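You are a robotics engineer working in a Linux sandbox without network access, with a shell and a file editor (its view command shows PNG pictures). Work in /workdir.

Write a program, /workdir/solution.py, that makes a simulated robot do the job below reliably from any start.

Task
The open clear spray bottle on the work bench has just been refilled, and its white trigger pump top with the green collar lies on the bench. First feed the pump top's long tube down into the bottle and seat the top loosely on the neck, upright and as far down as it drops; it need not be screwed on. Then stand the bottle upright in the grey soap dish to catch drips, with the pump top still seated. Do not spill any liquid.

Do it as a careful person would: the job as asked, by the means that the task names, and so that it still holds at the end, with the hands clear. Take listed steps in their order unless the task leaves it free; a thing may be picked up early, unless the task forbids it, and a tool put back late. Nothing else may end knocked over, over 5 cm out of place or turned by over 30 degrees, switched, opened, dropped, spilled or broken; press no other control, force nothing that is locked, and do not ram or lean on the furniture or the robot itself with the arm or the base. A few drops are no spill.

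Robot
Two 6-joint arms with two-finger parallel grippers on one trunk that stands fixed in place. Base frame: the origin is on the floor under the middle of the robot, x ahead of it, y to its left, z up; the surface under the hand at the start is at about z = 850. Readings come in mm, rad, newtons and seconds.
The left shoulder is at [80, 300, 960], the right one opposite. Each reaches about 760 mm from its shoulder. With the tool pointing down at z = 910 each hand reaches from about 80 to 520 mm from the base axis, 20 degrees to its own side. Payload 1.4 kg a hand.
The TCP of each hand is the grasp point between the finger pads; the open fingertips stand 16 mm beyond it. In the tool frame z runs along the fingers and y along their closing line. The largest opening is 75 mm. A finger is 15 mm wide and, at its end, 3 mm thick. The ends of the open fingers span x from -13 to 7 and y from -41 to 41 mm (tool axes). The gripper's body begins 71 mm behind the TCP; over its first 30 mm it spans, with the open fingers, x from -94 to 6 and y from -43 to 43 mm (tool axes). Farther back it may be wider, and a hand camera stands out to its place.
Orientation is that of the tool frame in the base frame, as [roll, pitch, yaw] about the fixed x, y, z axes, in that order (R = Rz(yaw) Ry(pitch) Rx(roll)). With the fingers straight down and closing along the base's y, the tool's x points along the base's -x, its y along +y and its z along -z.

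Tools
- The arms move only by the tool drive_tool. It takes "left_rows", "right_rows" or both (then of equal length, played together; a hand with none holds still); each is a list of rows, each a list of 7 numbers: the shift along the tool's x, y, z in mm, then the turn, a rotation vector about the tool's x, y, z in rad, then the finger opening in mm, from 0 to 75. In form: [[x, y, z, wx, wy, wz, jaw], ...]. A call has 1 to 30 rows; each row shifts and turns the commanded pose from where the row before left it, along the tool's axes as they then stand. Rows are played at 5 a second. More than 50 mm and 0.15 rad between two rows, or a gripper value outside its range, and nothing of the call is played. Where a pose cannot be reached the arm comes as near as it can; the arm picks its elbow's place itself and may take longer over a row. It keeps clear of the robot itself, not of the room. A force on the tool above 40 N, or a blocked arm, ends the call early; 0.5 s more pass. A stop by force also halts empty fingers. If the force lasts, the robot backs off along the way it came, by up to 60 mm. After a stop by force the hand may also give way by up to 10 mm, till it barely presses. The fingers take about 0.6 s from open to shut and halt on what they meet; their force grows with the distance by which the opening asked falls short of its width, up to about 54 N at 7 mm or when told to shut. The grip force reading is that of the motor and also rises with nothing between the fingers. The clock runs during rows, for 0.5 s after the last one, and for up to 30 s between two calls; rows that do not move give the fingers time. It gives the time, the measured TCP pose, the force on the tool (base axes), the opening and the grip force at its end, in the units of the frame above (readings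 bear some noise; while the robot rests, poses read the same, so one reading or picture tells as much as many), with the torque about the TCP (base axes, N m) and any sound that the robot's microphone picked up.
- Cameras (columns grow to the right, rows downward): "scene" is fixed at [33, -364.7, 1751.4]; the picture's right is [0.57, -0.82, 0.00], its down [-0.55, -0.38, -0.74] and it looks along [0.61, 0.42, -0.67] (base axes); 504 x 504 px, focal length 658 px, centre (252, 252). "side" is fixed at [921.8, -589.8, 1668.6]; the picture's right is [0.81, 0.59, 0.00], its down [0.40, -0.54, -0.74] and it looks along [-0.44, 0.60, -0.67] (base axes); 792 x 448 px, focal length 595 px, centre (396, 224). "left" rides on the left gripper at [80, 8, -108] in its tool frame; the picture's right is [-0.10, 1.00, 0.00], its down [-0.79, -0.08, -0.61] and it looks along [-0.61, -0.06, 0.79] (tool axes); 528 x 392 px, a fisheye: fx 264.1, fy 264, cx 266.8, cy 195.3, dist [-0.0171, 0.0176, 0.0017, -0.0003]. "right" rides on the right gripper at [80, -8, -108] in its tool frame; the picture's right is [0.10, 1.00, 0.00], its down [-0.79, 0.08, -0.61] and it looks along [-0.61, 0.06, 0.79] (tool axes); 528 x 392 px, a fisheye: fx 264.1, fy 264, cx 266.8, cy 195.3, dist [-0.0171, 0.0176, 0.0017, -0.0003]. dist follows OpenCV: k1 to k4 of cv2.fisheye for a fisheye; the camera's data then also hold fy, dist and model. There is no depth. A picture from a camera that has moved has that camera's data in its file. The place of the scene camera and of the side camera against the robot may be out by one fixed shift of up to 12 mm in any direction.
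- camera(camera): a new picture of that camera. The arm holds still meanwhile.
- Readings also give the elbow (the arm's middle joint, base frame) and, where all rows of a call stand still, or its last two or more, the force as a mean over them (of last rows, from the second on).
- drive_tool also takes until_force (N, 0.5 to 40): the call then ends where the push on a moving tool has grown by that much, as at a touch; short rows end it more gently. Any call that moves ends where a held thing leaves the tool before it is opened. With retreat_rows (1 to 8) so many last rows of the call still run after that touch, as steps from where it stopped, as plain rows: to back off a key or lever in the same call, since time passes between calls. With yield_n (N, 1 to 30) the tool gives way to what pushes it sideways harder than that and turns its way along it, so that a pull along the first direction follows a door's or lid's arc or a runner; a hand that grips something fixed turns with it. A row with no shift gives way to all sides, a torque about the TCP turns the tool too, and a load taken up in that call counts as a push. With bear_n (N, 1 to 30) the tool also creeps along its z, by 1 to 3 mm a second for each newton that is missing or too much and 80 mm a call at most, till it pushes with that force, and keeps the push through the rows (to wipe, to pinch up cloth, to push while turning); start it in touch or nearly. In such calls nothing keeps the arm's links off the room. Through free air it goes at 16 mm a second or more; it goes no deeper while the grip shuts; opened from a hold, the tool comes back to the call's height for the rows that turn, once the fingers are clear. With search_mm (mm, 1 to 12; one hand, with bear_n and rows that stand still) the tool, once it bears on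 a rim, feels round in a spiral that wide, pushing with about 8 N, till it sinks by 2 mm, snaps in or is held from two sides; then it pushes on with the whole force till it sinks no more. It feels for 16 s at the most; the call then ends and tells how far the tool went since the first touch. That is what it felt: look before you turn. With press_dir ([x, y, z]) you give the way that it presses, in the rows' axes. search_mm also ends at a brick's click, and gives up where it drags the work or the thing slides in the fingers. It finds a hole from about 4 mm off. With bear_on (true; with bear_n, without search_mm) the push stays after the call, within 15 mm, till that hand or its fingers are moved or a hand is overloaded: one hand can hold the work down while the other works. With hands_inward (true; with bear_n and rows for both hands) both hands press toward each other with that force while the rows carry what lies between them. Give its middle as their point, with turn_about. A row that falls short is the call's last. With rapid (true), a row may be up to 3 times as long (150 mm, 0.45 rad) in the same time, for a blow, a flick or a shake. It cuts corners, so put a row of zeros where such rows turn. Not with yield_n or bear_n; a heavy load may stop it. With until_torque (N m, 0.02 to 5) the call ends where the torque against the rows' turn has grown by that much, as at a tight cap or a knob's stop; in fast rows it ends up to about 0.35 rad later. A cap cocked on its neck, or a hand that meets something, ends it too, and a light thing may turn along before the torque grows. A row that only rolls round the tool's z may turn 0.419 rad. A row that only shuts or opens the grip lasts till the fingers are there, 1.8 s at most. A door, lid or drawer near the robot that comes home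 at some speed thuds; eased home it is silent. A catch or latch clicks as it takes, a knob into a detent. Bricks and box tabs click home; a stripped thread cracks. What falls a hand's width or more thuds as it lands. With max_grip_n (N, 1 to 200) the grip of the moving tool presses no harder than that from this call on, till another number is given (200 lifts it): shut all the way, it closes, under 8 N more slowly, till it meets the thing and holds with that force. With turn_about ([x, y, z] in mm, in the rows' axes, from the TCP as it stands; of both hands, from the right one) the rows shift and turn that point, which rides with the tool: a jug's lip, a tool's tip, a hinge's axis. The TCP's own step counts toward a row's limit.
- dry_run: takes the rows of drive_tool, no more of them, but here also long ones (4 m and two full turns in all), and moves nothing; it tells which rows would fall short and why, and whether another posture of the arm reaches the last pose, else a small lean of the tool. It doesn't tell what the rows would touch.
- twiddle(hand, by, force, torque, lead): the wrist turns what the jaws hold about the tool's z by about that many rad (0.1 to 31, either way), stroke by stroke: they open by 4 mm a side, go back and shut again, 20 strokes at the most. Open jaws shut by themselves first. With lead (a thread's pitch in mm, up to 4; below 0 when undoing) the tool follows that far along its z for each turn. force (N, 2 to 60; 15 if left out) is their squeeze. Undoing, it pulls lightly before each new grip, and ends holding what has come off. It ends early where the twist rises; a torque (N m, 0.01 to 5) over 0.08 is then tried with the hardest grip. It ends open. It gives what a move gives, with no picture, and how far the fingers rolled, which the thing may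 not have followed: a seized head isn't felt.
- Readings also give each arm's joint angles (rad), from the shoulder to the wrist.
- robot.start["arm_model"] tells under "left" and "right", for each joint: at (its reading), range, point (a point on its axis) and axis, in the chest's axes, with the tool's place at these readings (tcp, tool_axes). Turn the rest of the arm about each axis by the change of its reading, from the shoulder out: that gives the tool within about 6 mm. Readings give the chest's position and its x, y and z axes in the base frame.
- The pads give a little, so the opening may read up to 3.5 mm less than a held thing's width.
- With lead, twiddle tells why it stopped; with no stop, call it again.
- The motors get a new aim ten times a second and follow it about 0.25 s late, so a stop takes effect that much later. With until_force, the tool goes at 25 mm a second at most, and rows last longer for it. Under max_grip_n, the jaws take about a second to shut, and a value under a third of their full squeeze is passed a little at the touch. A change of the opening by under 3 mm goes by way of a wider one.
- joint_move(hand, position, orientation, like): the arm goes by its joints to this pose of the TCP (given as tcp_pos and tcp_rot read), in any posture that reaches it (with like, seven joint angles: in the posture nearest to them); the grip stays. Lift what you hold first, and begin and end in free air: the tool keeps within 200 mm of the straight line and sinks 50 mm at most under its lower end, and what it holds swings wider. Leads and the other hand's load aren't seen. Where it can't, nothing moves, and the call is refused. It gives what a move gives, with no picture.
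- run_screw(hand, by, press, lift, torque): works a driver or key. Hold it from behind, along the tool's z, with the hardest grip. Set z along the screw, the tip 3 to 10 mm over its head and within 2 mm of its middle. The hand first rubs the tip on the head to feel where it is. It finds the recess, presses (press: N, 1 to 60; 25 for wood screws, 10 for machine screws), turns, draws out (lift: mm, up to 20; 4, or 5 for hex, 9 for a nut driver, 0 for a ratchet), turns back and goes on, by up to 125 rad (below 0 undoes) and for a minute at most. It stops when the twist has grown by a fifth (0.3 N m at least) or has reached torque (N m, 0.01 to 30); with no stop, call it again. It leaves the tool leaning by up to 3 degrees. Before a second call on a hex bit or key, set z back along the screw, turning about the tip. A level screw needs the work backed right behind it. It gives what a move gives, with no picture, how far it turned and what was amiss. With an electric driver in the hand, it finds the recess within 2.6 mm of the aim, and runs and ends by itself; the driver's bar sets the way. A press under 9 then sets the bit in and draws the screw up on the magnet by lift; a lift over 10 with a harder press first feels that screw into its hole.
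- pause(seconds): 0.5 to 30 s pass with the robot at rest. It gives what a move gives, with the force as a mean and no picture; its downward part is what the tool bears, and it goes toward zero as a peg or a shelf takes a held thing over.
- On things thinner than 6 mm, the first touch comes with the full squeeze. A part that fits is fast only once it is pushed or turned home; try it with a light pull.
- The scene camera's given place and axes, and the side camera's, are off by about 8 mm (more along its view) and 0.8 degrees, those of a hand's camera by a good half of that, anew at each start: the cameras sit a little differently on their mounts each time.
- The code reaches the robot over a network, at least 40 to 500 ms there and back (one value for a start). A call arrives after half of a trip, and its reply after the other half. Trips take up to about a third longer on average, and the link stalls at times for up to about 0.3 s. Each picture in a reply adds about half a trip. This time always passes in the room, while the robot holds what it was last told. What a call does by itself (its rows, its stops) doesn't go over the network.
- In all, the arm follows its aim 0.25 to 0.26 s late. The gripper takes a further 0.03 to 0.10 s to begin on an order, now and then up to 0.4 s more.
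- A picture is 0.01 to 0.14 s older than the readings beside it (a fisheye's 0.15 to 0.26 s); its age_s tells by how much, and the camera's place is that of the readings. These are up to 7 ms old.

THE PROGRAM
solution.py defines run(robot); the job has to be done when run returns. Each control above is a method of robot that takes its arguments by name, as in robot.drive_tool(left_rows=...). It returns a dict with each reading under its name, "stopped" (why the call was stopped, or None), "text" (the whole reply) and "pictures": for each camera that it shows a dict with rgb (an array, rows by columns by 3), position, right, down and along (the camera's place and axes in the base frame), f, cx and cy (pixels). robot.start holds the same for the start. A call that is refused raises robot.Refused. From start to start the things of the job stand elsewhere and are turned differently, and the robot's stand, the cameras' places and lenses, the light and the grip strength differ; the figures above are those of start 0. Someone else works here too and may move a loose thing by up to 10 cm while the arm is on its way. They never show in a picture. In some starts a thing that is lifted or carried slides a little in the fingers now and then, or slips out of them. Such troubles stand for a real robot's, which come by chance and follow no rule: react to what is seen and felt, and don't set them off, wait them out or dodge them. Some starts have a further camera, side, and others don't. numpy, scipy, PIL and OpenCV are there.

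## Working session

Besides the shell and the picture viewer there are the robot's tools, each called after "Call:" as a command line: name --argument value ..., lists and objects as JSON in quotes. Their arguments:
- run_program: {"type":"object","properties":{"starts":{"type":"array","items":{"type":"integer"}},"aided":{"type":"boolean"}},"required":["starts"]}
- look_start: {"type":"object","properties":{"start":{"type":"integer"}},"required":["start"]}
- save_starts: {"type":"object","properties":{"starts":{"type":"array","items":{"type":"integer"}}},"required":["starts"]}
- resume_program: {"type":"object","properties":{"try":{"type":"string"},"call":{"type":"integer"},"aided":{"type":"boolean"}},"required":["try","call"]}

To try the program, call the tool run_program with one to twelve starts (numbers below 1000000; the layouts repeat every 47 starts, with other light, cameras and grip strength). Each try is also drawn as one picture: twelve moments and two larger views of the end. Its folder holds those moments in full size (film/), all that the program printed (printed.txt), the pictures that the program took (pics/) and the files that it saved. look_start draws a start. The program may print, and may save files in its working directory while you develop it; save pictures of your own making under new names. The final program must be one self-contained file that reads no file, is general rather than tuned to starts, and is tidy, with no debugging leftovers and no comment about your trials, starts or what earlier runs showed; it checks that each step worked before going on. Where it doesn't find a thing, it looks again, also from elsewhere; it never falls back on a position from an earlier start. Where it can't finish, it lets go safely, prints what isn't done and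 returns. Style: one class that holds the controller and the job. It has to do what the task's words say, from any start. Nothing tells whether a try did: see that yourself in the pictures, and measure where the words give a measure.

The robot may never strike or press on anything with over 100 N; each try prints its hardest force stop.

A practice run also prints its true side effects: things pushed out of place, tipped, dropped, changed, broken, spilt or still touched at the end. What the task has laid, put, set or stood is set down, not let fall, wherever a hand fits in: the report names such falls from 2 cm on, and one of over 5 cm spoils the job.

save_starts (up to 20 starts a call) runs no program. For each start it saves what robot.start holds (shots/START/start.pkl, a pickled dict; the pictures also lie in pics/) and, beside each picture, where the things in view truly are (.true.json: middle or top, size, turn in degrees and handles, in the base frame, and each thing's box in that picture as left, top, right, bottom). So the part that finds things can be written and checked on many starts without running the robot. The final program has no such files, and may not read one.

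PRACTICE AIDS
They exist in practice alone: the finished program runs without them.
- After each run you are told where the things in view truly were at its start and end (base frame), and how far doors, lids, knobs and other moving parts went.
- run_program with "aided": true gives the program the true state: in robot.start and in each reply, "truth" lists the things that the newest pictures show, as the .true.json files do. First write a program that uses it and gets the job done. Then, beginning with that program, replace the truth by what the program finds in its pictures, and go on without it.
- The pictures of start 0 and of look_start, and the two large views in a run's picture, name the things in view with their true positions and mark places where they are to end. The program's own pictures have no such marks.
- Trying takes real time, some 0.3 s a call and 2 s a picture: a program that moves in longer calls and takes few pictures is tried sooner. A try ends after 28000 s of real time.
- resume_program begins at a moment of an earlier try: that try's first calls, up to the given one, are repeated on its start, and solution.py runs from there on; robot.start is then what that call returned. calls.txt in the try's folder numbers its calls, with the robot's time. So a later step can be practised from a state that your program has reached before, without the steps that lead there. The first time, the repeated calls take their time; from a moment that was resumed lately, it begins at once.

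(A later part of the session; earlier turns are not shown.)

Call:
run_program --starts '[25,26,28,29,31,32,33,34,35,36,37,38]' --aided true

```text
start 25: the program ran to its end; ended at 251 s after 184 calls; force stops 0; side effects: none; picture: runs/024_start25/film.png
truly, at the start (base frame, mm): spray head middle [549.0, -205.0, 883.0], turned -91.0 degrees; spray bottle middle [667.0, -117.0, 969.0], turned 93.0 degrees; soap dish middle [682.0, 119.0, 862.0], turned 155.0 degrees; trigger middle [548.0, -298.0, 868.0], turned to -0.0 degrees (shut 0.0, open 19.0); left bench drawer middle [571.0, 307.0, 712.0], slid to 0.0 (shut 0.0, open 340.0); middle bench drawer middle [571.0, -220.0, 712.0], slid to 0.0 (shut 0.0, open 340.0); scouring sponge middle [700.0, 350.0, 865.0]
truly, at the end (base frame, mm): spray head middle [686.0, 122.0, 1013.0], turned 65.0 degrees; spray bottle middle [686.0, 122.0, 978.0], turned 149.0 degrees; soap dish middle [682.0, 119.0, 862.0], turned 155.0 degrees; spray nozzle middle [706.0, 165.0, 1134.0], turned to 90.0 degrees (shut 0.0, open 90.0); trigger middle [700.0, 152.0, 1102.0], turned to -0.0 degrees (shut 0.0, open 19.0)
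truly, parts that move: trigger turns from 0 (shut) to 19 (open) degrees: -0 at the start, -0 to -0 on the way, -0 at the end; left bench drawer slides from 0 (shut) to 340 (open) mm: 0 at the start, 0 to 0 on the way, 0 at the end; middle bench drawer slides from 0 (shut) to 340 (open) mm: 0 at the start, 0 to 0 on the way, 0 at the end; spray nozzle turns from 0 (shut) to 90 (open) degrees: 90 at the start, 90 to 90 on the way, 90 at the end; utility room light switch turns from -7 (shut) to 7 (open) degrees: 7 at the start, 7 to 7 on the way, 7 at the end; bathroom light switch turns from -7 (shut) to 7 (open) degrees: 7 at the start, 7 to 7 on the way, 7 at the end; soap dispenser pump slides from 0 (shut) to 13 (open) mm: -0 at the start, -0 to -0 on the way, -0 at the end

start 26: the program ran to its end; ended at 305 s after 247 calls; force stops 0; side effects: none; picture: runs/024_start26/film.png
truly, at the start (base frame, mm): spray head middle [478.0, -155.0, 883.0], turned -91.0 degrees; spray bottle middle [597.0, -120.0, 969.0], turned 156.0 degrees; soap dish middle [607.0, 95.0, 862.0], turned -76.0 degrees; spray nozzle middle [477.0, -282.0, 859.0], turned to 90.0 degrees (shut 0.0, open 90.0); trigger middle [477.0, -248.0, 868.0], turned to -0.0 degrees (shut 0.0, open 19.0); left bench drawer middle [571.0, 307.0, 712.0], slid to 0.0 (shut 0.0, open 340.0); scouring sponge middle [700.0, 350.0, 865.0]; middle bench drawer middle [571.0, -220.0, 712.0], slid to 0.0 (shut 0.0, open 340.0); measuring jug middle [719.0, -470.0, 922.0], turned -120.0 degrees
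truly, at the end (base frame, mm): spray head middle [623.0, 137.0, 1013.0], turned -41.0 degrees; spray bottle middle [623.0, 138.0, 978.0], turned 118.0 degrees; soap dish middle [620.0, 134.0, 862.0], turned -71.0 degrees; utility room light switch middle [113.0, 583.0, 1203.0], turned to 7.0 degrees (shut -7.0, open 7.0); bathroom light switch middle [86.0, 583.0, 1203.0], turned to 7.0 degrees (shut -7.0, open 7.0); trigger middle [648.0, 116.0, 1102.0], turned to -0.0 degrees (shut 0.0, open 19.0); spray nozzle middle [659.0, 106.0, 1134.0], turned to 90.0 degrees (shut 0.0, open 90.0)
truly, parts that move: spray nozzle turns from 0 (shut) to 90 (open) degrees: 90 at the start, 90 to 90 on the way, 90 at the end; trigger turns from 0 (shut) to 19 (open) degrees: -0 at the start, -0 to -0 on the way, -0 at the end; left bench drawer slides from 0 (shut) to 340 (open) mm: 0 at the start, 0 to 0 on the way, 0 at the end; middle bench drawer slides from 0 (shut) to 340 (open) mm: 0 at the start, 0 to 0 on the way, 0 at the end; utility room light switch turns from -7 (shut) to 7 (open) degrees: 7 at the start, 7 to 7 on the way, 7 at the end; bathroom light switch turns from -7 (shut) to 7 (open) degrees: 7 at the start, 7 to 7 on the way, 7 at the end; soap dispenser pump slides from 0 (shut) to 13 (open) mm: -0 at the start, -0 to -0 on the way, -0 at the end
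advance: the bottle has slid down in the fingers
recover: the fingers did not close on the bottle

start 28: the program ran to its end; ended at 421 s after 248 calls; force stops 0; side effects: none; picture: runs/024_start28/film.png
truly, at the start (base frame, mm): spray head middle [471.0, -55.0, 883.0], turned -91.0 degrees; spray bottle middle [694.0, 3.0, 969.0], turned 140.0 degrees; soap dish middle [574.0, 189.0, 862.0], turned 55.0 degrees; spray nozzle middle [470.0, -182.0, 859.0], turned to 90.0 degrees (shut 0.0, open 90.0); trigger middle [470.0, -148.0, 868.0], turned to -0.0 degrees (shut 0.0, open 19.0); left bench drawer middle [621.0, 407.0, 712.0], slid to 0.0 (shut 0.0, open 340.0); measuring jug middle [713.0, -370.0, 922.0], turned -120.0 degrees; middle bench drawer middle [621.0, -120.0, 712.0], slid to 0.0 (shut 0.0, open 340.0); scouring sponge middle [750.0, 450.0, 865.0]; bottle brush middle [597.0, -700.0, 882.0], turned -88.0 degrees; right bench drawer middle [621.0, -647.0, 712.0], slid to 0.0 (shut 0.0, open 340.0)
truly, at the end (base frame, mm): spray head middle [577.0, 188.0, 1013.0], turned -43.0 degrees; spray bottle middle [577.0, 189.0, 978.0], turned 53.0 degrees; soap dish middle [574.0, 189.0, 862.0], turned 55.0 degrees; trigger middle [601.0, 166.0, 1102.0], turned to -0.0 degrees (shut 0.0, open 19.0); spray nozzle middle [612.0, 156.0, 1134.0], turned to 90.0 degrees (shut 0.0, open 90.0); measuring jug middle [713.0, -370.0, 922.0], turned -120.0 degrees
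truly, parts that move: spray nozzle turns from 0 (shut) to 90 (open) degrees: 90 at the start, 90 to 90 on the way, 90 at the end; trigger turns from 0 (shut) to 19 (open) degrees: -0 at the start, -0 to -0 on the way, -0 at the end; left bench drawer slides from 0 (shut) to 340 (open) mm: 0 at the start, 0 to 0 on the way, 0 at the end; middle bench drawer slides from 0 (shut) to 340 (open) mm: 0 at the start, 0 to 0 on the way, 0 at the end; right bench drawer slides from 0 (shut) to 340 (open) mm: 0 at the start, 0 to 0 on the way, 0 at the end; utility room light switch turns from -7 (shut) to 7 (open) degrees: 7 at the start, 7 to 7 on the way, 7 at the end; bathroom light switch turns from -7 (shut) to 7 (open) degrees: 7 at the start, 7 to 7 on the way, 7 at the end
advance: the bottle has slid down in the fingers

start 29: the program ran to its end; ended at 226 s after 176 calls; force stops 0; side effects: none; picture: runs/024_start29/film.png
truly, at the start (base frame, mm): spray head middle [482.0, -105.0, 883.0], turned -91.0 degrees; spray bottle middle [659.0, -97.0, 969.0], turned -129.0 degrees; soap dish middle [768.0, 160.0, 862.0], turned 42.0 degrees; trigger middle [481.0, -198.0, 868.0], turned to -0.0 degrees (shut 0.0, open 19.0); left bench drawer middle [671.0, 357.0, 712.0], slid to 0.0 (shut 0.0, open 340.0); measuring jug middle [723.0, -420.0, 922.0], turned -120.0 degrees; middle bench drawer middle [671.0, -170.0, 712.0], slid to 0.0 (shut 0.0, open 340.0); scouring sponge middle [800.0, 400.0, 865.0]
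truly, at the end (base frame, mm): spray head middle [766.0, 158.0, 1013.0], turned 5.0 degrees; spray bottle middle [765.0, 158.0, 978.0], turned -138.0 degrees; soap dish middle [768.0, 160.0, 862.0], turned 42.0 degrees; utility room light switch middle [214.0, 633.0, 1203.0], turned to 7.0 degrees (shut -7.0, open 7.0)
truly, parts that move: trigger turns from 0 (shut) to 19 (open) degrees: -0 at the start, -0 to -0 on the way, -0 at the end; left bench drawer slides from 0 (shut) to 340 (open) mm: 0 at the start, 0 to 0 on the way, 0 at the end; middle bench drawer slides from 0 (shut) to 340 (open) mm: 0 at the start, 0 to 0 on the way, 0 at the end; spray nozzle turns from 0 (shut) to 90 (open) degrees: 90 at the start, 90 to 90 on the way, 90 at the end; utility room light switch turns from -7 (shut) to 7 (open) degrees: 7 at the start, 7 to 7 on the way, 7 at the end; bathroom light switch turns from -7 (shut) to 7 (open) degrees: 7 at the start, 7 to 7 on the way, 7 at the end; soap dispenser pump slides from 0 (shut) to 13 (open) mm: -0 at the start, -0 to -0 on the way, -0 at the end

start 31: the program ran to its end; ended at 446 s after 271 calls; force stops 0; side effects: none; picture: runs/024_start31/film.png
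truly, at the start (base frame, mm): spray head middle [499.0, -115.0, 883.0], turned -91.0 degrees; spray bottle middle [746.0, -58.0, 969.0], turned 168.0 degrees; soap dish middle [643.0, 204.0, 862.0], turned -4.0 degrees; spray nozzle middle [498.0, -242.0, 859.0], turned to 90.0 degrees (shut 0.0, open 90.0); trigger middle [498.0, -208.0, 868.0], turned to -0.0 degrees (shut 0.0, open 19.0); left bench drawer middle [521.0, 307.0, 712.0], slid to 0.0 (shut 0.0, open 340.0); scouring sponge middle [650.0, 350.0, 865.0]; middle bench drawer middle [521.0, -220.0, 712.0], slid to 0.0 (shut 0.0, open 340.0); bar of soap middle [810.0, 310.0, 865.0], turned -75.0 degrees; nail brush middle [810.0, 450.0, 867.0], turned -70.0 degrees
truly, at the end (base frame, mm): spray head middle [644.0, 207.0, 1013.0], turned 25.0 degrees; spray bottle middle [643.0, 206.0, 978.0], turned 177.0 degrees; soap dish middle [643.0, 204.0, 862.0], turned -4.0 degrees; utility room light switch middle [63.0, 583.0, 1203.0], turned to 7.0 degrees (shut -7.0, open 7.0); bathroom light switch middle [36.0, 583.0, 1203.0], turned to 7.0 degrees (shut -7.0, open 7.0); trigger middle [674.0, 221.0, 1102.0], turned to -0.0 degrees (shut 0.0, open 19.0); spray nozzle middle [687.0, 227.0, 1134.0], turned to 90.0 degrees (shut 0.0, open 90.0); scouring sponge middle [650.0, 350.0, 865.0]
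truly, parts that move: spray nozzle turns from 0 (shut) to 90 (open) degrees: 90 at the start, 90 to 90 on the way, 90 at the end; trigger turns from 0 (shut) to 19 (open) degrees: -0 at the start, -0 to -0 on the way, -0 at the end; left bench drawer slides from 0 (shut) to 340 (open) mm: 0 at the start, 0 to 0 on the way, 0 at the end; middle bench drawer slides from 0 (shut) to 340 (open) mm: 0 at the start, 0 to 0 on the way, 0 at the end; utility room light switch turns from -7 (shut) to 7 (open) degrees: 7 at the start, 7 to 7 on the way, 7 at the end; bathroom light switch turns from -7 (shut) to 7 (open) degrees: 7 at the start, 7 to 7 on the way, 7 at the end; soap dispenser pump slides from 0 (shut) to 13 (open) mm: -0 at the start, -0 to -0 on the way, -0 at the end
advance: the bottle has slid down in the fingers
advance: the bottle has slid down in the fingers

start 32: the program ran to its end; ended at 800 s after 455 calls; force stops 0; side effects: none; picture: runs/024_start32/film.png
truly, at the start (base frame, mm): spray head middle [462.0, -55.0, 883.0], turned -91.0 degrees; spray bottle middle [701.0, -36.0, 969.0], turned 11.0 degrees; soap dish middle [723.0, 104.0, 862.0], turned 50.0 degrees; spray nozzle middle [461.0, -182.0, 859.0], turned to 90.0 degrees (shut 0.0, open 90.0); trigger middle [461.0, -148.0, 868.0], turned to -0.0 degrees (shut 0.0, open 19.0); left bench drawer middle [621.0, 407.0, 712.0], slid to 0.0 (shut 0.0, open 340.0); measuring jug middle [703.0, -370.0, 922.0], turned -120.0 degrees; middle bench drawer middle [621.0, -120.0, 712.0], slid to 0.0 (shut 0.0, open 340.0); scouring sponge middle [750.0, 450.0, 865.0]; bottle brush middle [588.0, -700.0, 882.0], turned -88.0 degrees; right bench drawer middle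 [621.0, -647.0, 712.0], slid to 0.0 (shut 0.0, open 340.0)
truly, at the end (base frame, mm): spray head middle [727.0, 105.0, 1013.0], turned -166.0 degrees; spray bottle middle [727.0, 105.0, 978.0], turned 42.0 degrees; soap dish middle [723.0, 104.0, 862.0], turned 50.0 degrees; utility room light switch middle [163.0, 683.0, 1203.0], turned to 7.0 degrees (shut -7.0, open 7.0); measuring jug middle [703.0, -370.0, 922.0], turned -120.0 degrees; spray nozzle middle [681.0, 94.0, 1134.0], turned to 90.0 degrees (shut 0.0, open 90.0)
truly, parts that move: spray nozzle turns from 0 (shut) to 90 (open) degrees: 90 at the start, 90 to 90 on the way, 90 at the end; trigger turns from 0 (shut) to 19 (open) degrees: -0 at the start, -0 to -0 on the way, -0 at the end; left bench drawer slides from 0 (shut) to 340 (open) mm: 0 at the start, 0 to 0 on the way, 0 at the end; middle bench drawer slides from 0 (shut) to 340 (open) mm: 0 at the start, 0 to 0 on the way, 0 at the end; right bench drawer slides from 0 (shut) to 340 (open) mm: 0 at the start, 0 to 0 on the way, 0 at the end; utility room light switch turns from -7 (shut) to 7 (open) degrees: 7 at the start, 7 to 7 on the way, 7 at the end; bathroom light switch turns from -7 (shut) to 7 (open) degrees: 7 at the start, 7 to 7 on the way, 7 at the end
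advance: the bottle has slid down in the fingers
advance: the fingers did not close on the top
advance: the top has turned too far in the fingers
advance: the bottle does not come down in the dish

start 33: the program ran to its end; ended at 368 s after 234 calls; force stops 0; side effects: none; picture: runs/024_start33/film.png
truly, at the start (base frame, mm): spray head middle [499.0, -124.0, 883.0], turned -91.0 degrees; spray bottle middle [703.0, -180.0, 969.0], turned -14.0 degrees; soap dish middle [642.0, 192.0, 862.0], turned -9.0 degrees; spray nozzle middle [498.0, -251.0, 859.0], turned to 90.0 degrees (shut 0.0, open 90.0); trigger middle [498.0, -217.0, 868.0], turned to -0.0 degrees (shut 0.0, open 19.0); left bench drawer middle [521.0, 257.0, 712.0], slid to 0.0 (shut 0.0, open 340.0); scouring sponge middle [650.0, 300.0, 865.0]; middle bench drawer middle [521.0, -270.0, 712.0], slid to 0.0 (shut 0.0, open 340.0); bar of soap middle [810.0, 260.0, 865.0], turned -75.0 degrees; nail brush middle [810.0, 400.0, 867.0], turned -70.0 degrees
truly, at the end (base frame, mm): spray head middle [643.0, 189.0, 1013.0], turned 4.0 degrees; spray bottle middle [643.0, 189.0, 978.0], turned -10.0 degrees; soap dish middle [642.0, 192.0, 862.0], turned -9.0 degrees; utility room light switch middle [63.0, 533.0, 1203.0], turned to 7.0 degrees (shut -7.0, open 7.0); bathroom light switch middle [36.0, 533.0, 1203.0], turned to 7.0 degrees (shut -7.0, open 7.0); trigger middle [676.0, 192.0, 1102.0], turned to -0.0 degrees (shut 0.0, open 19.0); spray nozzle middle [690.0, 193.0, 1134.0], turned to 90.0 degrees (shut 0.0, open 90.0); scouring sponge middle [650.0, 300.0, 865.0]
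truly, parts that move: spray nozzle turns from 0 (shut) to 90 (open) degrees: 90 at the start, 90 to 90 on the way, 90 at the end; trigger turns from 0 (shut) to 19 (open) degrees: -0 at the start, -0 to -0 on the way, -0 at the end; left bench drawer slides from 0 (shut) to 340 (open) mm: 0 at the start, 0 to 0 on the way, 0 at the end; middle bench drawer slides from 0 (shut) to 340 (open) mm: 0 at the start, 0 to 0 on the way, 0 at the end; utility room light switch turns from -7 (shut) to 7 (open) degrees: 7 at the start, 7 to 7 on the way, 7 at the end; bathroom light switch turns from -7 (shut) to 7 (open) degrees: 7 at the start, 7 to 7 on the way, 7 at the end; shower gel bottle flip lid turns from 0 (shut) to 150 (open) degrees: -0 at the start, -0 to -0 on the way, -0 at the end; junior shampoo bottle flip lid turns from 0 (shut) to 150 (open) degrees: -0 at the start, -0 to -0 on the way, -0 at the end

start 34: the program ran to its end; ended at 232 s after 181 calls; force stops 0; side effects: none; picture: runs/024_start34/film.png
truly, at the start (base frame, mm): spray head middle [458.0, -55.0, 883.0], turned -91.0 degrees; spray bottle middle [546.0, -99.0, 969.0], turned -47.0 degrees; soap dish middle [713.0, 55.0, 862.0], turned 112.0 degrees; spray nozzle middle [457.0, -182.0, 859.0], turned to 90.0 degrees (shut 0.0, open 90.0); trigger middle [457.0, -148.0, 868.0], turned to -0.0 degrees (shut 0.0, open 19.0); left bench drawer middle [521.0, 407.0, 712.0], slid to 0.0 (shut 0.0, open 340.0); middle bench drawer middle [521.0, -120.0, 712.0], slid to 0.0 (shut 0.0, open 340.0); scouring sponge middle [650.0, 450.0, 865.0]; measuring jug middle [699.0, -370.0, 922.0], turned -120.0 degrees; right bench drawer middle [521.0, -647.0, 712.0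], slid to 0.0 (shut 0.0, open 340.0); bottle brush middle [584.0, -700.0, 882.0], turned -88.0 degrees; bar of soap middle [810.0, 410.0, 865.0], turned -75.0 degrees
truly, at the end (base frame, mm): spray head middle [720.0, 56.0, 1013.0], turned -5.0 degrees; spray bottle middle [719.0, 56.0, 978.0], turned -72.0 degrees; soap dish middle [713.0, 55.0, 862.0], turned 112.0 degrees; scouring sponge middle [650.0, 450.0, 865.0]; measuring jug middle [699.0, -370.0, 922.0], turned -120.0 degrees
truly, parts that move: spray nozzle turns from 0 (shut) to 90 (open) degrees: 90 at the start, 90 to 90 on the way, 90 at the end; trigger turns from 0 (shut) to 19 (open) degrees: -0 at the start, -0 to -0 on the way, -0 at the end; left bench drawer slides from 0 (shut) to 340 (open) mm: 0 at the start, 0 to 0 on the way, 0 at the end; middle bench drawer slides from 0 (shut) to 340 (open) mm: 0 at the start, 0 to 0 on the way, 0 at the end; right bench drawer slides from 0 (shut) to 340 (open) mm: 0 at the start, 0 to 0 on the way, 0 at the end; utility room light switch turns from -7 (shut) to 7 (open) degrees: 7 at the start, 7 to 7 on the way, 7 at the end; bathroom light switch turns from -7 (shut) to 7 (open) degrees: 7 at the start, 7 to 7 on the way, 7 at the end

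start 35: the program ran to its end; ended at 351 s after 216 calls; force stops 0; side effects: none; picture: runs/024_start35/film.png
truly, at the start (base frame, mm): spray head middle [449.0, -57.0, 883.0], turned -91.0 degrees; spray bottle middle [679.0, -86.0, 969.0], turned -13.0 degrees; soap dish middle [648.0, 169.0, 862.0], turned -1.0 degrees; spray nozzle middle [448.0, -184.0, 859.0], turned to 90.0 degrees (shut 0.0, open 90.0); trigger middle [448.0, -150.0, 868.0], turned to -0.0 degrees (shut 0.0, open 19.0); left bench drawer middle [471.0, 307.0, 712.0], slid to 0.0 (shut 0.0, open 340.0); middle bench drawer middle [471.0, -220.0, 712.0], slid to 0.0 (shut 0.0, open 340.0); scouring sponge middle [600.0, 350.0, 865.0]; measuring jug middle [690.0, -373.0, 922.0], turned -120.0 degrees; bar of soap middle [760.0, 310.0, 865.0], turned -75.0 degrees; nail brush middle [760.0, 450.0, 867.0], turned -70.0 degrees; bottle brush middle [575.0, -702.0, 882.0], turned -88.0 degrees; oil vial middle [820.0, -150.0, 879.0], turned -90.0 degrees; vial cap middle [820.0, -150.0, 904.0], turned -90.0 degrees
truly, at the end (base frame, mm): spray head middle [648.0, 174.0, 1013.0], turned 104.0 degrees; spray bottle middle [648.0, 174.0, 978.0], turned -5.0 degrees; soap dish middle [648.0, 169.0, 862.0], turned -1.0 degrees; spray nozzle middle [637.0, 221.0, 1134.0], turned to 90.0 degrees (shut 0.0, open 90.0); trigger middle [640.0, 206.0, 1102.0], turned to -0.0 degrees (shut 0.0, open 19.0); scouring sponge middle [600.0, 350.0, 865.0]; bathroom light switch middle [-14.0, 583.0, 1203.0], turned to 7.0 degrees (shut -7.0, open 7.0); measuring jug middle [690.0, -373.0, 922.0], turned -120.0 degrees; left bench drawer middle [471.0, 307.0, 712.0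], slid to 0.0 (shut 0.0, open 340.0)
truly, parts that move: spray nozzle turns from 0 (shut) to 90 (open) degrees: 90 at the start, 90 to 90 on the way, 90 at the end; trigger turns from 0 (shut) to 19 (open) degrees: -0 at the start, -0 to -0 on the way, -0 at the end; left bench drawer slides from 0 (shut) to 340 (open) mm: 0 at the start, 0 to 0 on the way, 0 at the end; middle bench drawer slides from 0 (shut) to 340 (open) mm: 0 at the start, 0 to 0 on the way, 0 at the end; utility room light switch turns from -7 (shut) to 7 (open) degrees: 7 at the start, 7 to 7 on the way, 7 at the end; bathroom light switch turns from -7 (shut) to 7 (open) degrees: 7 at the start, 7 to 7 on the way, 7 at the end; soap dispenser pump slides from 0 (shut) to 13 (open) mm: -0 at the start, -0 to -0 on the way, -0 at the end

start 36: the program ran to its end; ended at 328 s after 269 calls; force stops 0; side effects: none; picture: runs/024_start36/film.png
truly, at the start (base frame, mm): spray head middle [499.0, -103.0, 883.0], turned -91.0 degrees; spray bottle middle [572.0, -137.0, 969.0], turned 64.0 degrees; soap dish middle [700.0, 113.0, 862.0], turned 85.0 degrees; spray nozzle middle [498.0, -230.0, 859.0], turned to 90.0 degrees (shut 0.0, open 90.0); trigger middle [498.0, -196.0, 868.0], turned to -0.0 degrees (shut 0.0, open 19.0); middle bench drawer middle [521.0, -270.0, 712.0], slid to 0.0 (shut 0.0, open 340.0); left bench drawer middle [521.0, 257.0, 712.0], slid to 0.0 (shut 0.0, open 340.0); scouring sponge middle [650.0, 300.0, 865.0]; measuring jug middle [740.0, -419.0, 922.0], turned -120.0 degrees; bar of soap middle [810.0, 260.0, 865.0], turned -75.0 degrees; nail brush middle [810.0, 400.0, 867.0], turned -70.0 degrees
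truly, at the end (base frame, mm): spray head middle [706.0, 114.0, 1013.0], turned 30.0 degrees; spray bottle middle [705.0, 113.0, 978.0], turned 85.0 degrees; soap dish middle [700.0, 113.0, 862.0], turned 85.0 degrees; scouring sponge middle [650.0, 300.0, 865.0]
truly, parts that move: spray nozzle turns from 0 (shut) to 90 (open) degrees: 90 at the start, 89.6 to 90 on the way, 89.6 at the end; trigger turns from 0 (shut) to 19 (open) degrees: -0 at the start, -0 to -0 on the way, -0 at the end; middle bench drawer slides from 0 (shut) to 340 (open) mm: 0 at the start, 0 to 0 on the way, 0 at the end; left bench drawer slides from 0 (shut) to 340 (open) mm: 0 at the start, 0 to 0 on the way, 0 at the end; utility room light switch turns from -7 (shut) to 7 (open) degrees: 7 at the start, 7 to 7 on the way, 7 at the end; bathroom light switch turns from -7 (shut) to 7 (open) degrees: 7 at the start, 7 to 7 on the way, 7 at the end; soap dispenser pump slides from 0 (shut) to 13 (open) mm: -0 at the start, -0 to -0 on the way, -0 at the end
renew_command: it found no way there; nothing moved
renew_command: it found no way there; nothing moved
renew_command: it found no way there; nothing moved
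renew_command: it found no way there; nothing moved
renew_command: it found no way there; nothing moved
renew_command: it found no way there; nothing moved
renew_command: it found no way there; nothing moved
renew_command: it found no way there; nothing moved
renew_command: it found no way there; nothing moved
renew_command: it found no way there; nothing moved
renew_command: it found no way there; nothing moved
renew_command: it found no way there; nothing moved
renew_command: it found no way there; nothing moved
renew_command: it found no way there; nothing moved
advance: the dish is not seen where it was

start 37: the program ran to its end; ended at 246 s after 190 calls; force stops 0; side effects: none; picture: runs/024_start37/film.png
truly, at the start (base frame, mm): spray head middle [499.0, -114.0, 883.0], turned -91.0 degrees; spray bottle middle [718.0, -122.0, 969.0], turned -165.0 degrees; soap dish middle [686.0, 74.0, 862.0], turned 147.0 degrees; spray nozzle middle [498.0, -241.0, 859.0], turned to 90.0 degrees (shut 0.0, open 90.0); trigger middle [498.0, -207.0, 868.0], turned to -0.0 degrees (shut 0.0, open 19.0); left bench drawer middle [521.0, 307.0, 712.0], slid to 0.0 (shut 0.0, open 340.0); scouring sponge middle [650.0, 350.0, 865.0]; middle bench drawer middle [521.0, -220.0, 712.0], slid to 0.0 (shut 0.0, open 340.0); bar of soap middle [810.0, 310.0, 865.0], turned -75.0 degrees; nail brush middle [810.0, 450.0, 867.0], turned -70.0 degrees
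truly, at the end (base frame, mm): spray head middle [688.0, 77.0, 1013.0], turned -48.0 degrees; spray bottle middle [687.0, 77.0, 978.0], turned 141.0 degrees; soap dish middle [686.0, 74.0, 862.0], turned 147.0 degrees; scouring sponge middle [650.0, 350.0, 865.0]
truly, parts that move: spray nozzle turns from 0 (shut) to 90 (open) degrees: 90 at the start, 90 to 90 on the way, 90 at the end; trigger turns from 0 (shut) to 19 (open) degrees: -0 at the start, -0 to -0 on the way, -0 at the end; left bench drawer slides from 0 (shut) to 340 (open) mm: 0 at the start, 0 to 0 on the way, 0 at the end; middle bench drawer slides from 0 (shut) to 340 (open) mm: 0 at the start, 0 to 0 on the way, 0 at the end; utility room light switch turns from -7 (shut) to 7 (open) degrees: 7 at the start, 7 to 7 on the way, 7 at the end; bathroom light switch turns from -7 (shut) to 7 (open) degrees: 7 at the start, 7 to 7 on the way, 7 at the end; shower gel bottle flip lid turns from 0 (shut) to 150 (open) degrees: -0 at the start, -0 to -0 on the way, -0 at the end; junior shampoo bottle flip lid turns from 0 (shut) to 150 (open) degrees: -0 at the start, -0 to -0 on the way, -0 at the end

start 38: the program ran to its end; ended at 276 s after 178 calls; force stops 0; side effects: none; picture: runs/024_start38/film.png
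truly, at the start (base frame, mm): spray head middle [424.0, -205.0, 883.0], turned -91.0 degrees; spray bottle middle [674.0, -128.0, 969.0], turned -50.0 degrees; soap dish middle [502.0, 97.0, 862.0], turned 131.0 degrees; trigger middle [423.0, -298.0, 868.0], turned to -0.0 degrees (shut 0.0, open 19.0); spray nozzle middle [423.0, -332.0, 859.0], turned to 90.0 degrees (shut 0.0, open 90.0); left bench drawer middle [521.0, 257.0, 712.0], slid to 0.0 (shut 0.0, open 340.0); scouring sponge middle [650.0, 300.0, 865.0]; middle bench drawer middle [521.0, -270.0, 712.0], slid to 0.0 (shut 0.0, open 340.0); bar of soap middle [810.0, 260.0, 865.0], turned -75.0 degrees; measuring jug middle [665.0, -520.0, 922.0], turned -120.0 degrees; nail brush middle [810.0, 400.0, 867.0], turned -70.0 degrees
truly, at the end (base frame, mm): spray head middle [505.0, 94.0, 1013.0], turned 19.0 degrees; spray bottle middle [504.0, 93.0, 978.0], turned -47.0 degrees; soap dish middle [502.0, 97.0, 862.0], turned 131.0 degrees; utility room light switch middle [63.0, 533.0, 1203.0], turned to 7.0 degrees (shut -7.0, open 7.0); trigger middle [536.0, 104.0, 1102.0], turned to -0.0 degrees (shut 0.0, open 19.0); spray nozzle middle [550.0, 109.0, 1134.0], turned to 90.0 degrees (shut 0.0, open 90.0); bathroom light switch middle [36.0, 533.0, 1203.0], turned to 7.0 degrees (shut -7.0, open 7.0); scouring sponge middle [650.0, 300.0, 865.0]; measuring jug middle [665.0, -520.0, 922.0], turned -120.0 degrees
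truly, parts that move: trigger turns from 0 (shut) to 19 (open) degrees: -0 at the start, -0 to -0 on the way, -0 at the end; spray nozzle turns from 0 (shut) to 90 (open) degrees: 90 at the start, 90 to 90 on the way, 90 at the end; left bench drawer slides from 0 (shut) to 340 (open) mm: 0 at the start, 0 to 0 on the way, 0 at the end; middle bench drawer slides from 0 (shut) to 340 (open) mm: 0 at the start, 0 to 0 on the way, 0 at the end; utility room light switch turns from -7 (shut) to 7 (open) degrees: 7 at the start, 7 to 7 on the way, 7 at the end; bathroom light switch turns from -7 (shut) to 7 (open) degrees: 7 at the start, 7 to 7 on the way, 7 at the end; shower gel bottle flip lid turns from 0 (shut) to 150 (open) degrees: -0 at the start, -0 to -0 on the way, -0 at the end; junior shampoo bottle flip lid turns from 0 (shut) to 150 (open) degrees: -0 at the start, -0 to -0 on the way, -0 at the end
```

```bash
cd /workdir/dev; ls; ls parts; wc -l parts/*; ls ../runs | tail -30
```

```text
a.png
b.png
base.py
calib.py
common.py
devwrap.py
e1.py
e2.py
e3.py
e4.py
e5.py
e6.py
ed.py
lib.py
mk.sh
mkresume.py
mock.py
mock2.py
mockall.sh
o1.txt
o2.txt
old
parts
shapefit.py
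sum.py
t1.py
t10.py
t11.py
t12.py
t13.py
t14.py
t15.py
t16.py
t17.py
t18.py
t19.py
t2.py
t20.py
t20b.py
t21.py
t22.py
t23.py
t24.py
t25.py
t26.py
t27.py
t28.py
t29.py
t3.py
t30.py
t31.py
t4.py
t5.py
t6.py
t7.py
t8.py
t9.py
tips.sh
10_head.py
12_shapes.py
20_arm.py
24_move.py
28_cal.py
30_see.py
40_plan.py
45_job.py
49_run.py
   50 parts/10_head.py
   78 parts/12_shapes.py
  162 parts/20_arm.py
  180 parts/24_move.py
  134 parts/28_cal.py
  314 parts/30_see.py
  155 parts/40_plan.py
  377 parts/45_job.py
    4 parts/49_run.py
 1454 total
016_start9
017_start9
018_start9
019_start9
020_start12
020_start9
021_start12
021_start16
021_start20
021_start21
021_start23
021_start24
021_start3
021_start6
021_start88
021_start9
022_start3
023_start6
024_start25
024_start26
024_start28
024_start29
024_start31
024_start32
024_start33
024_start34
024_start35
024_start36
024_start37
024_start38
```

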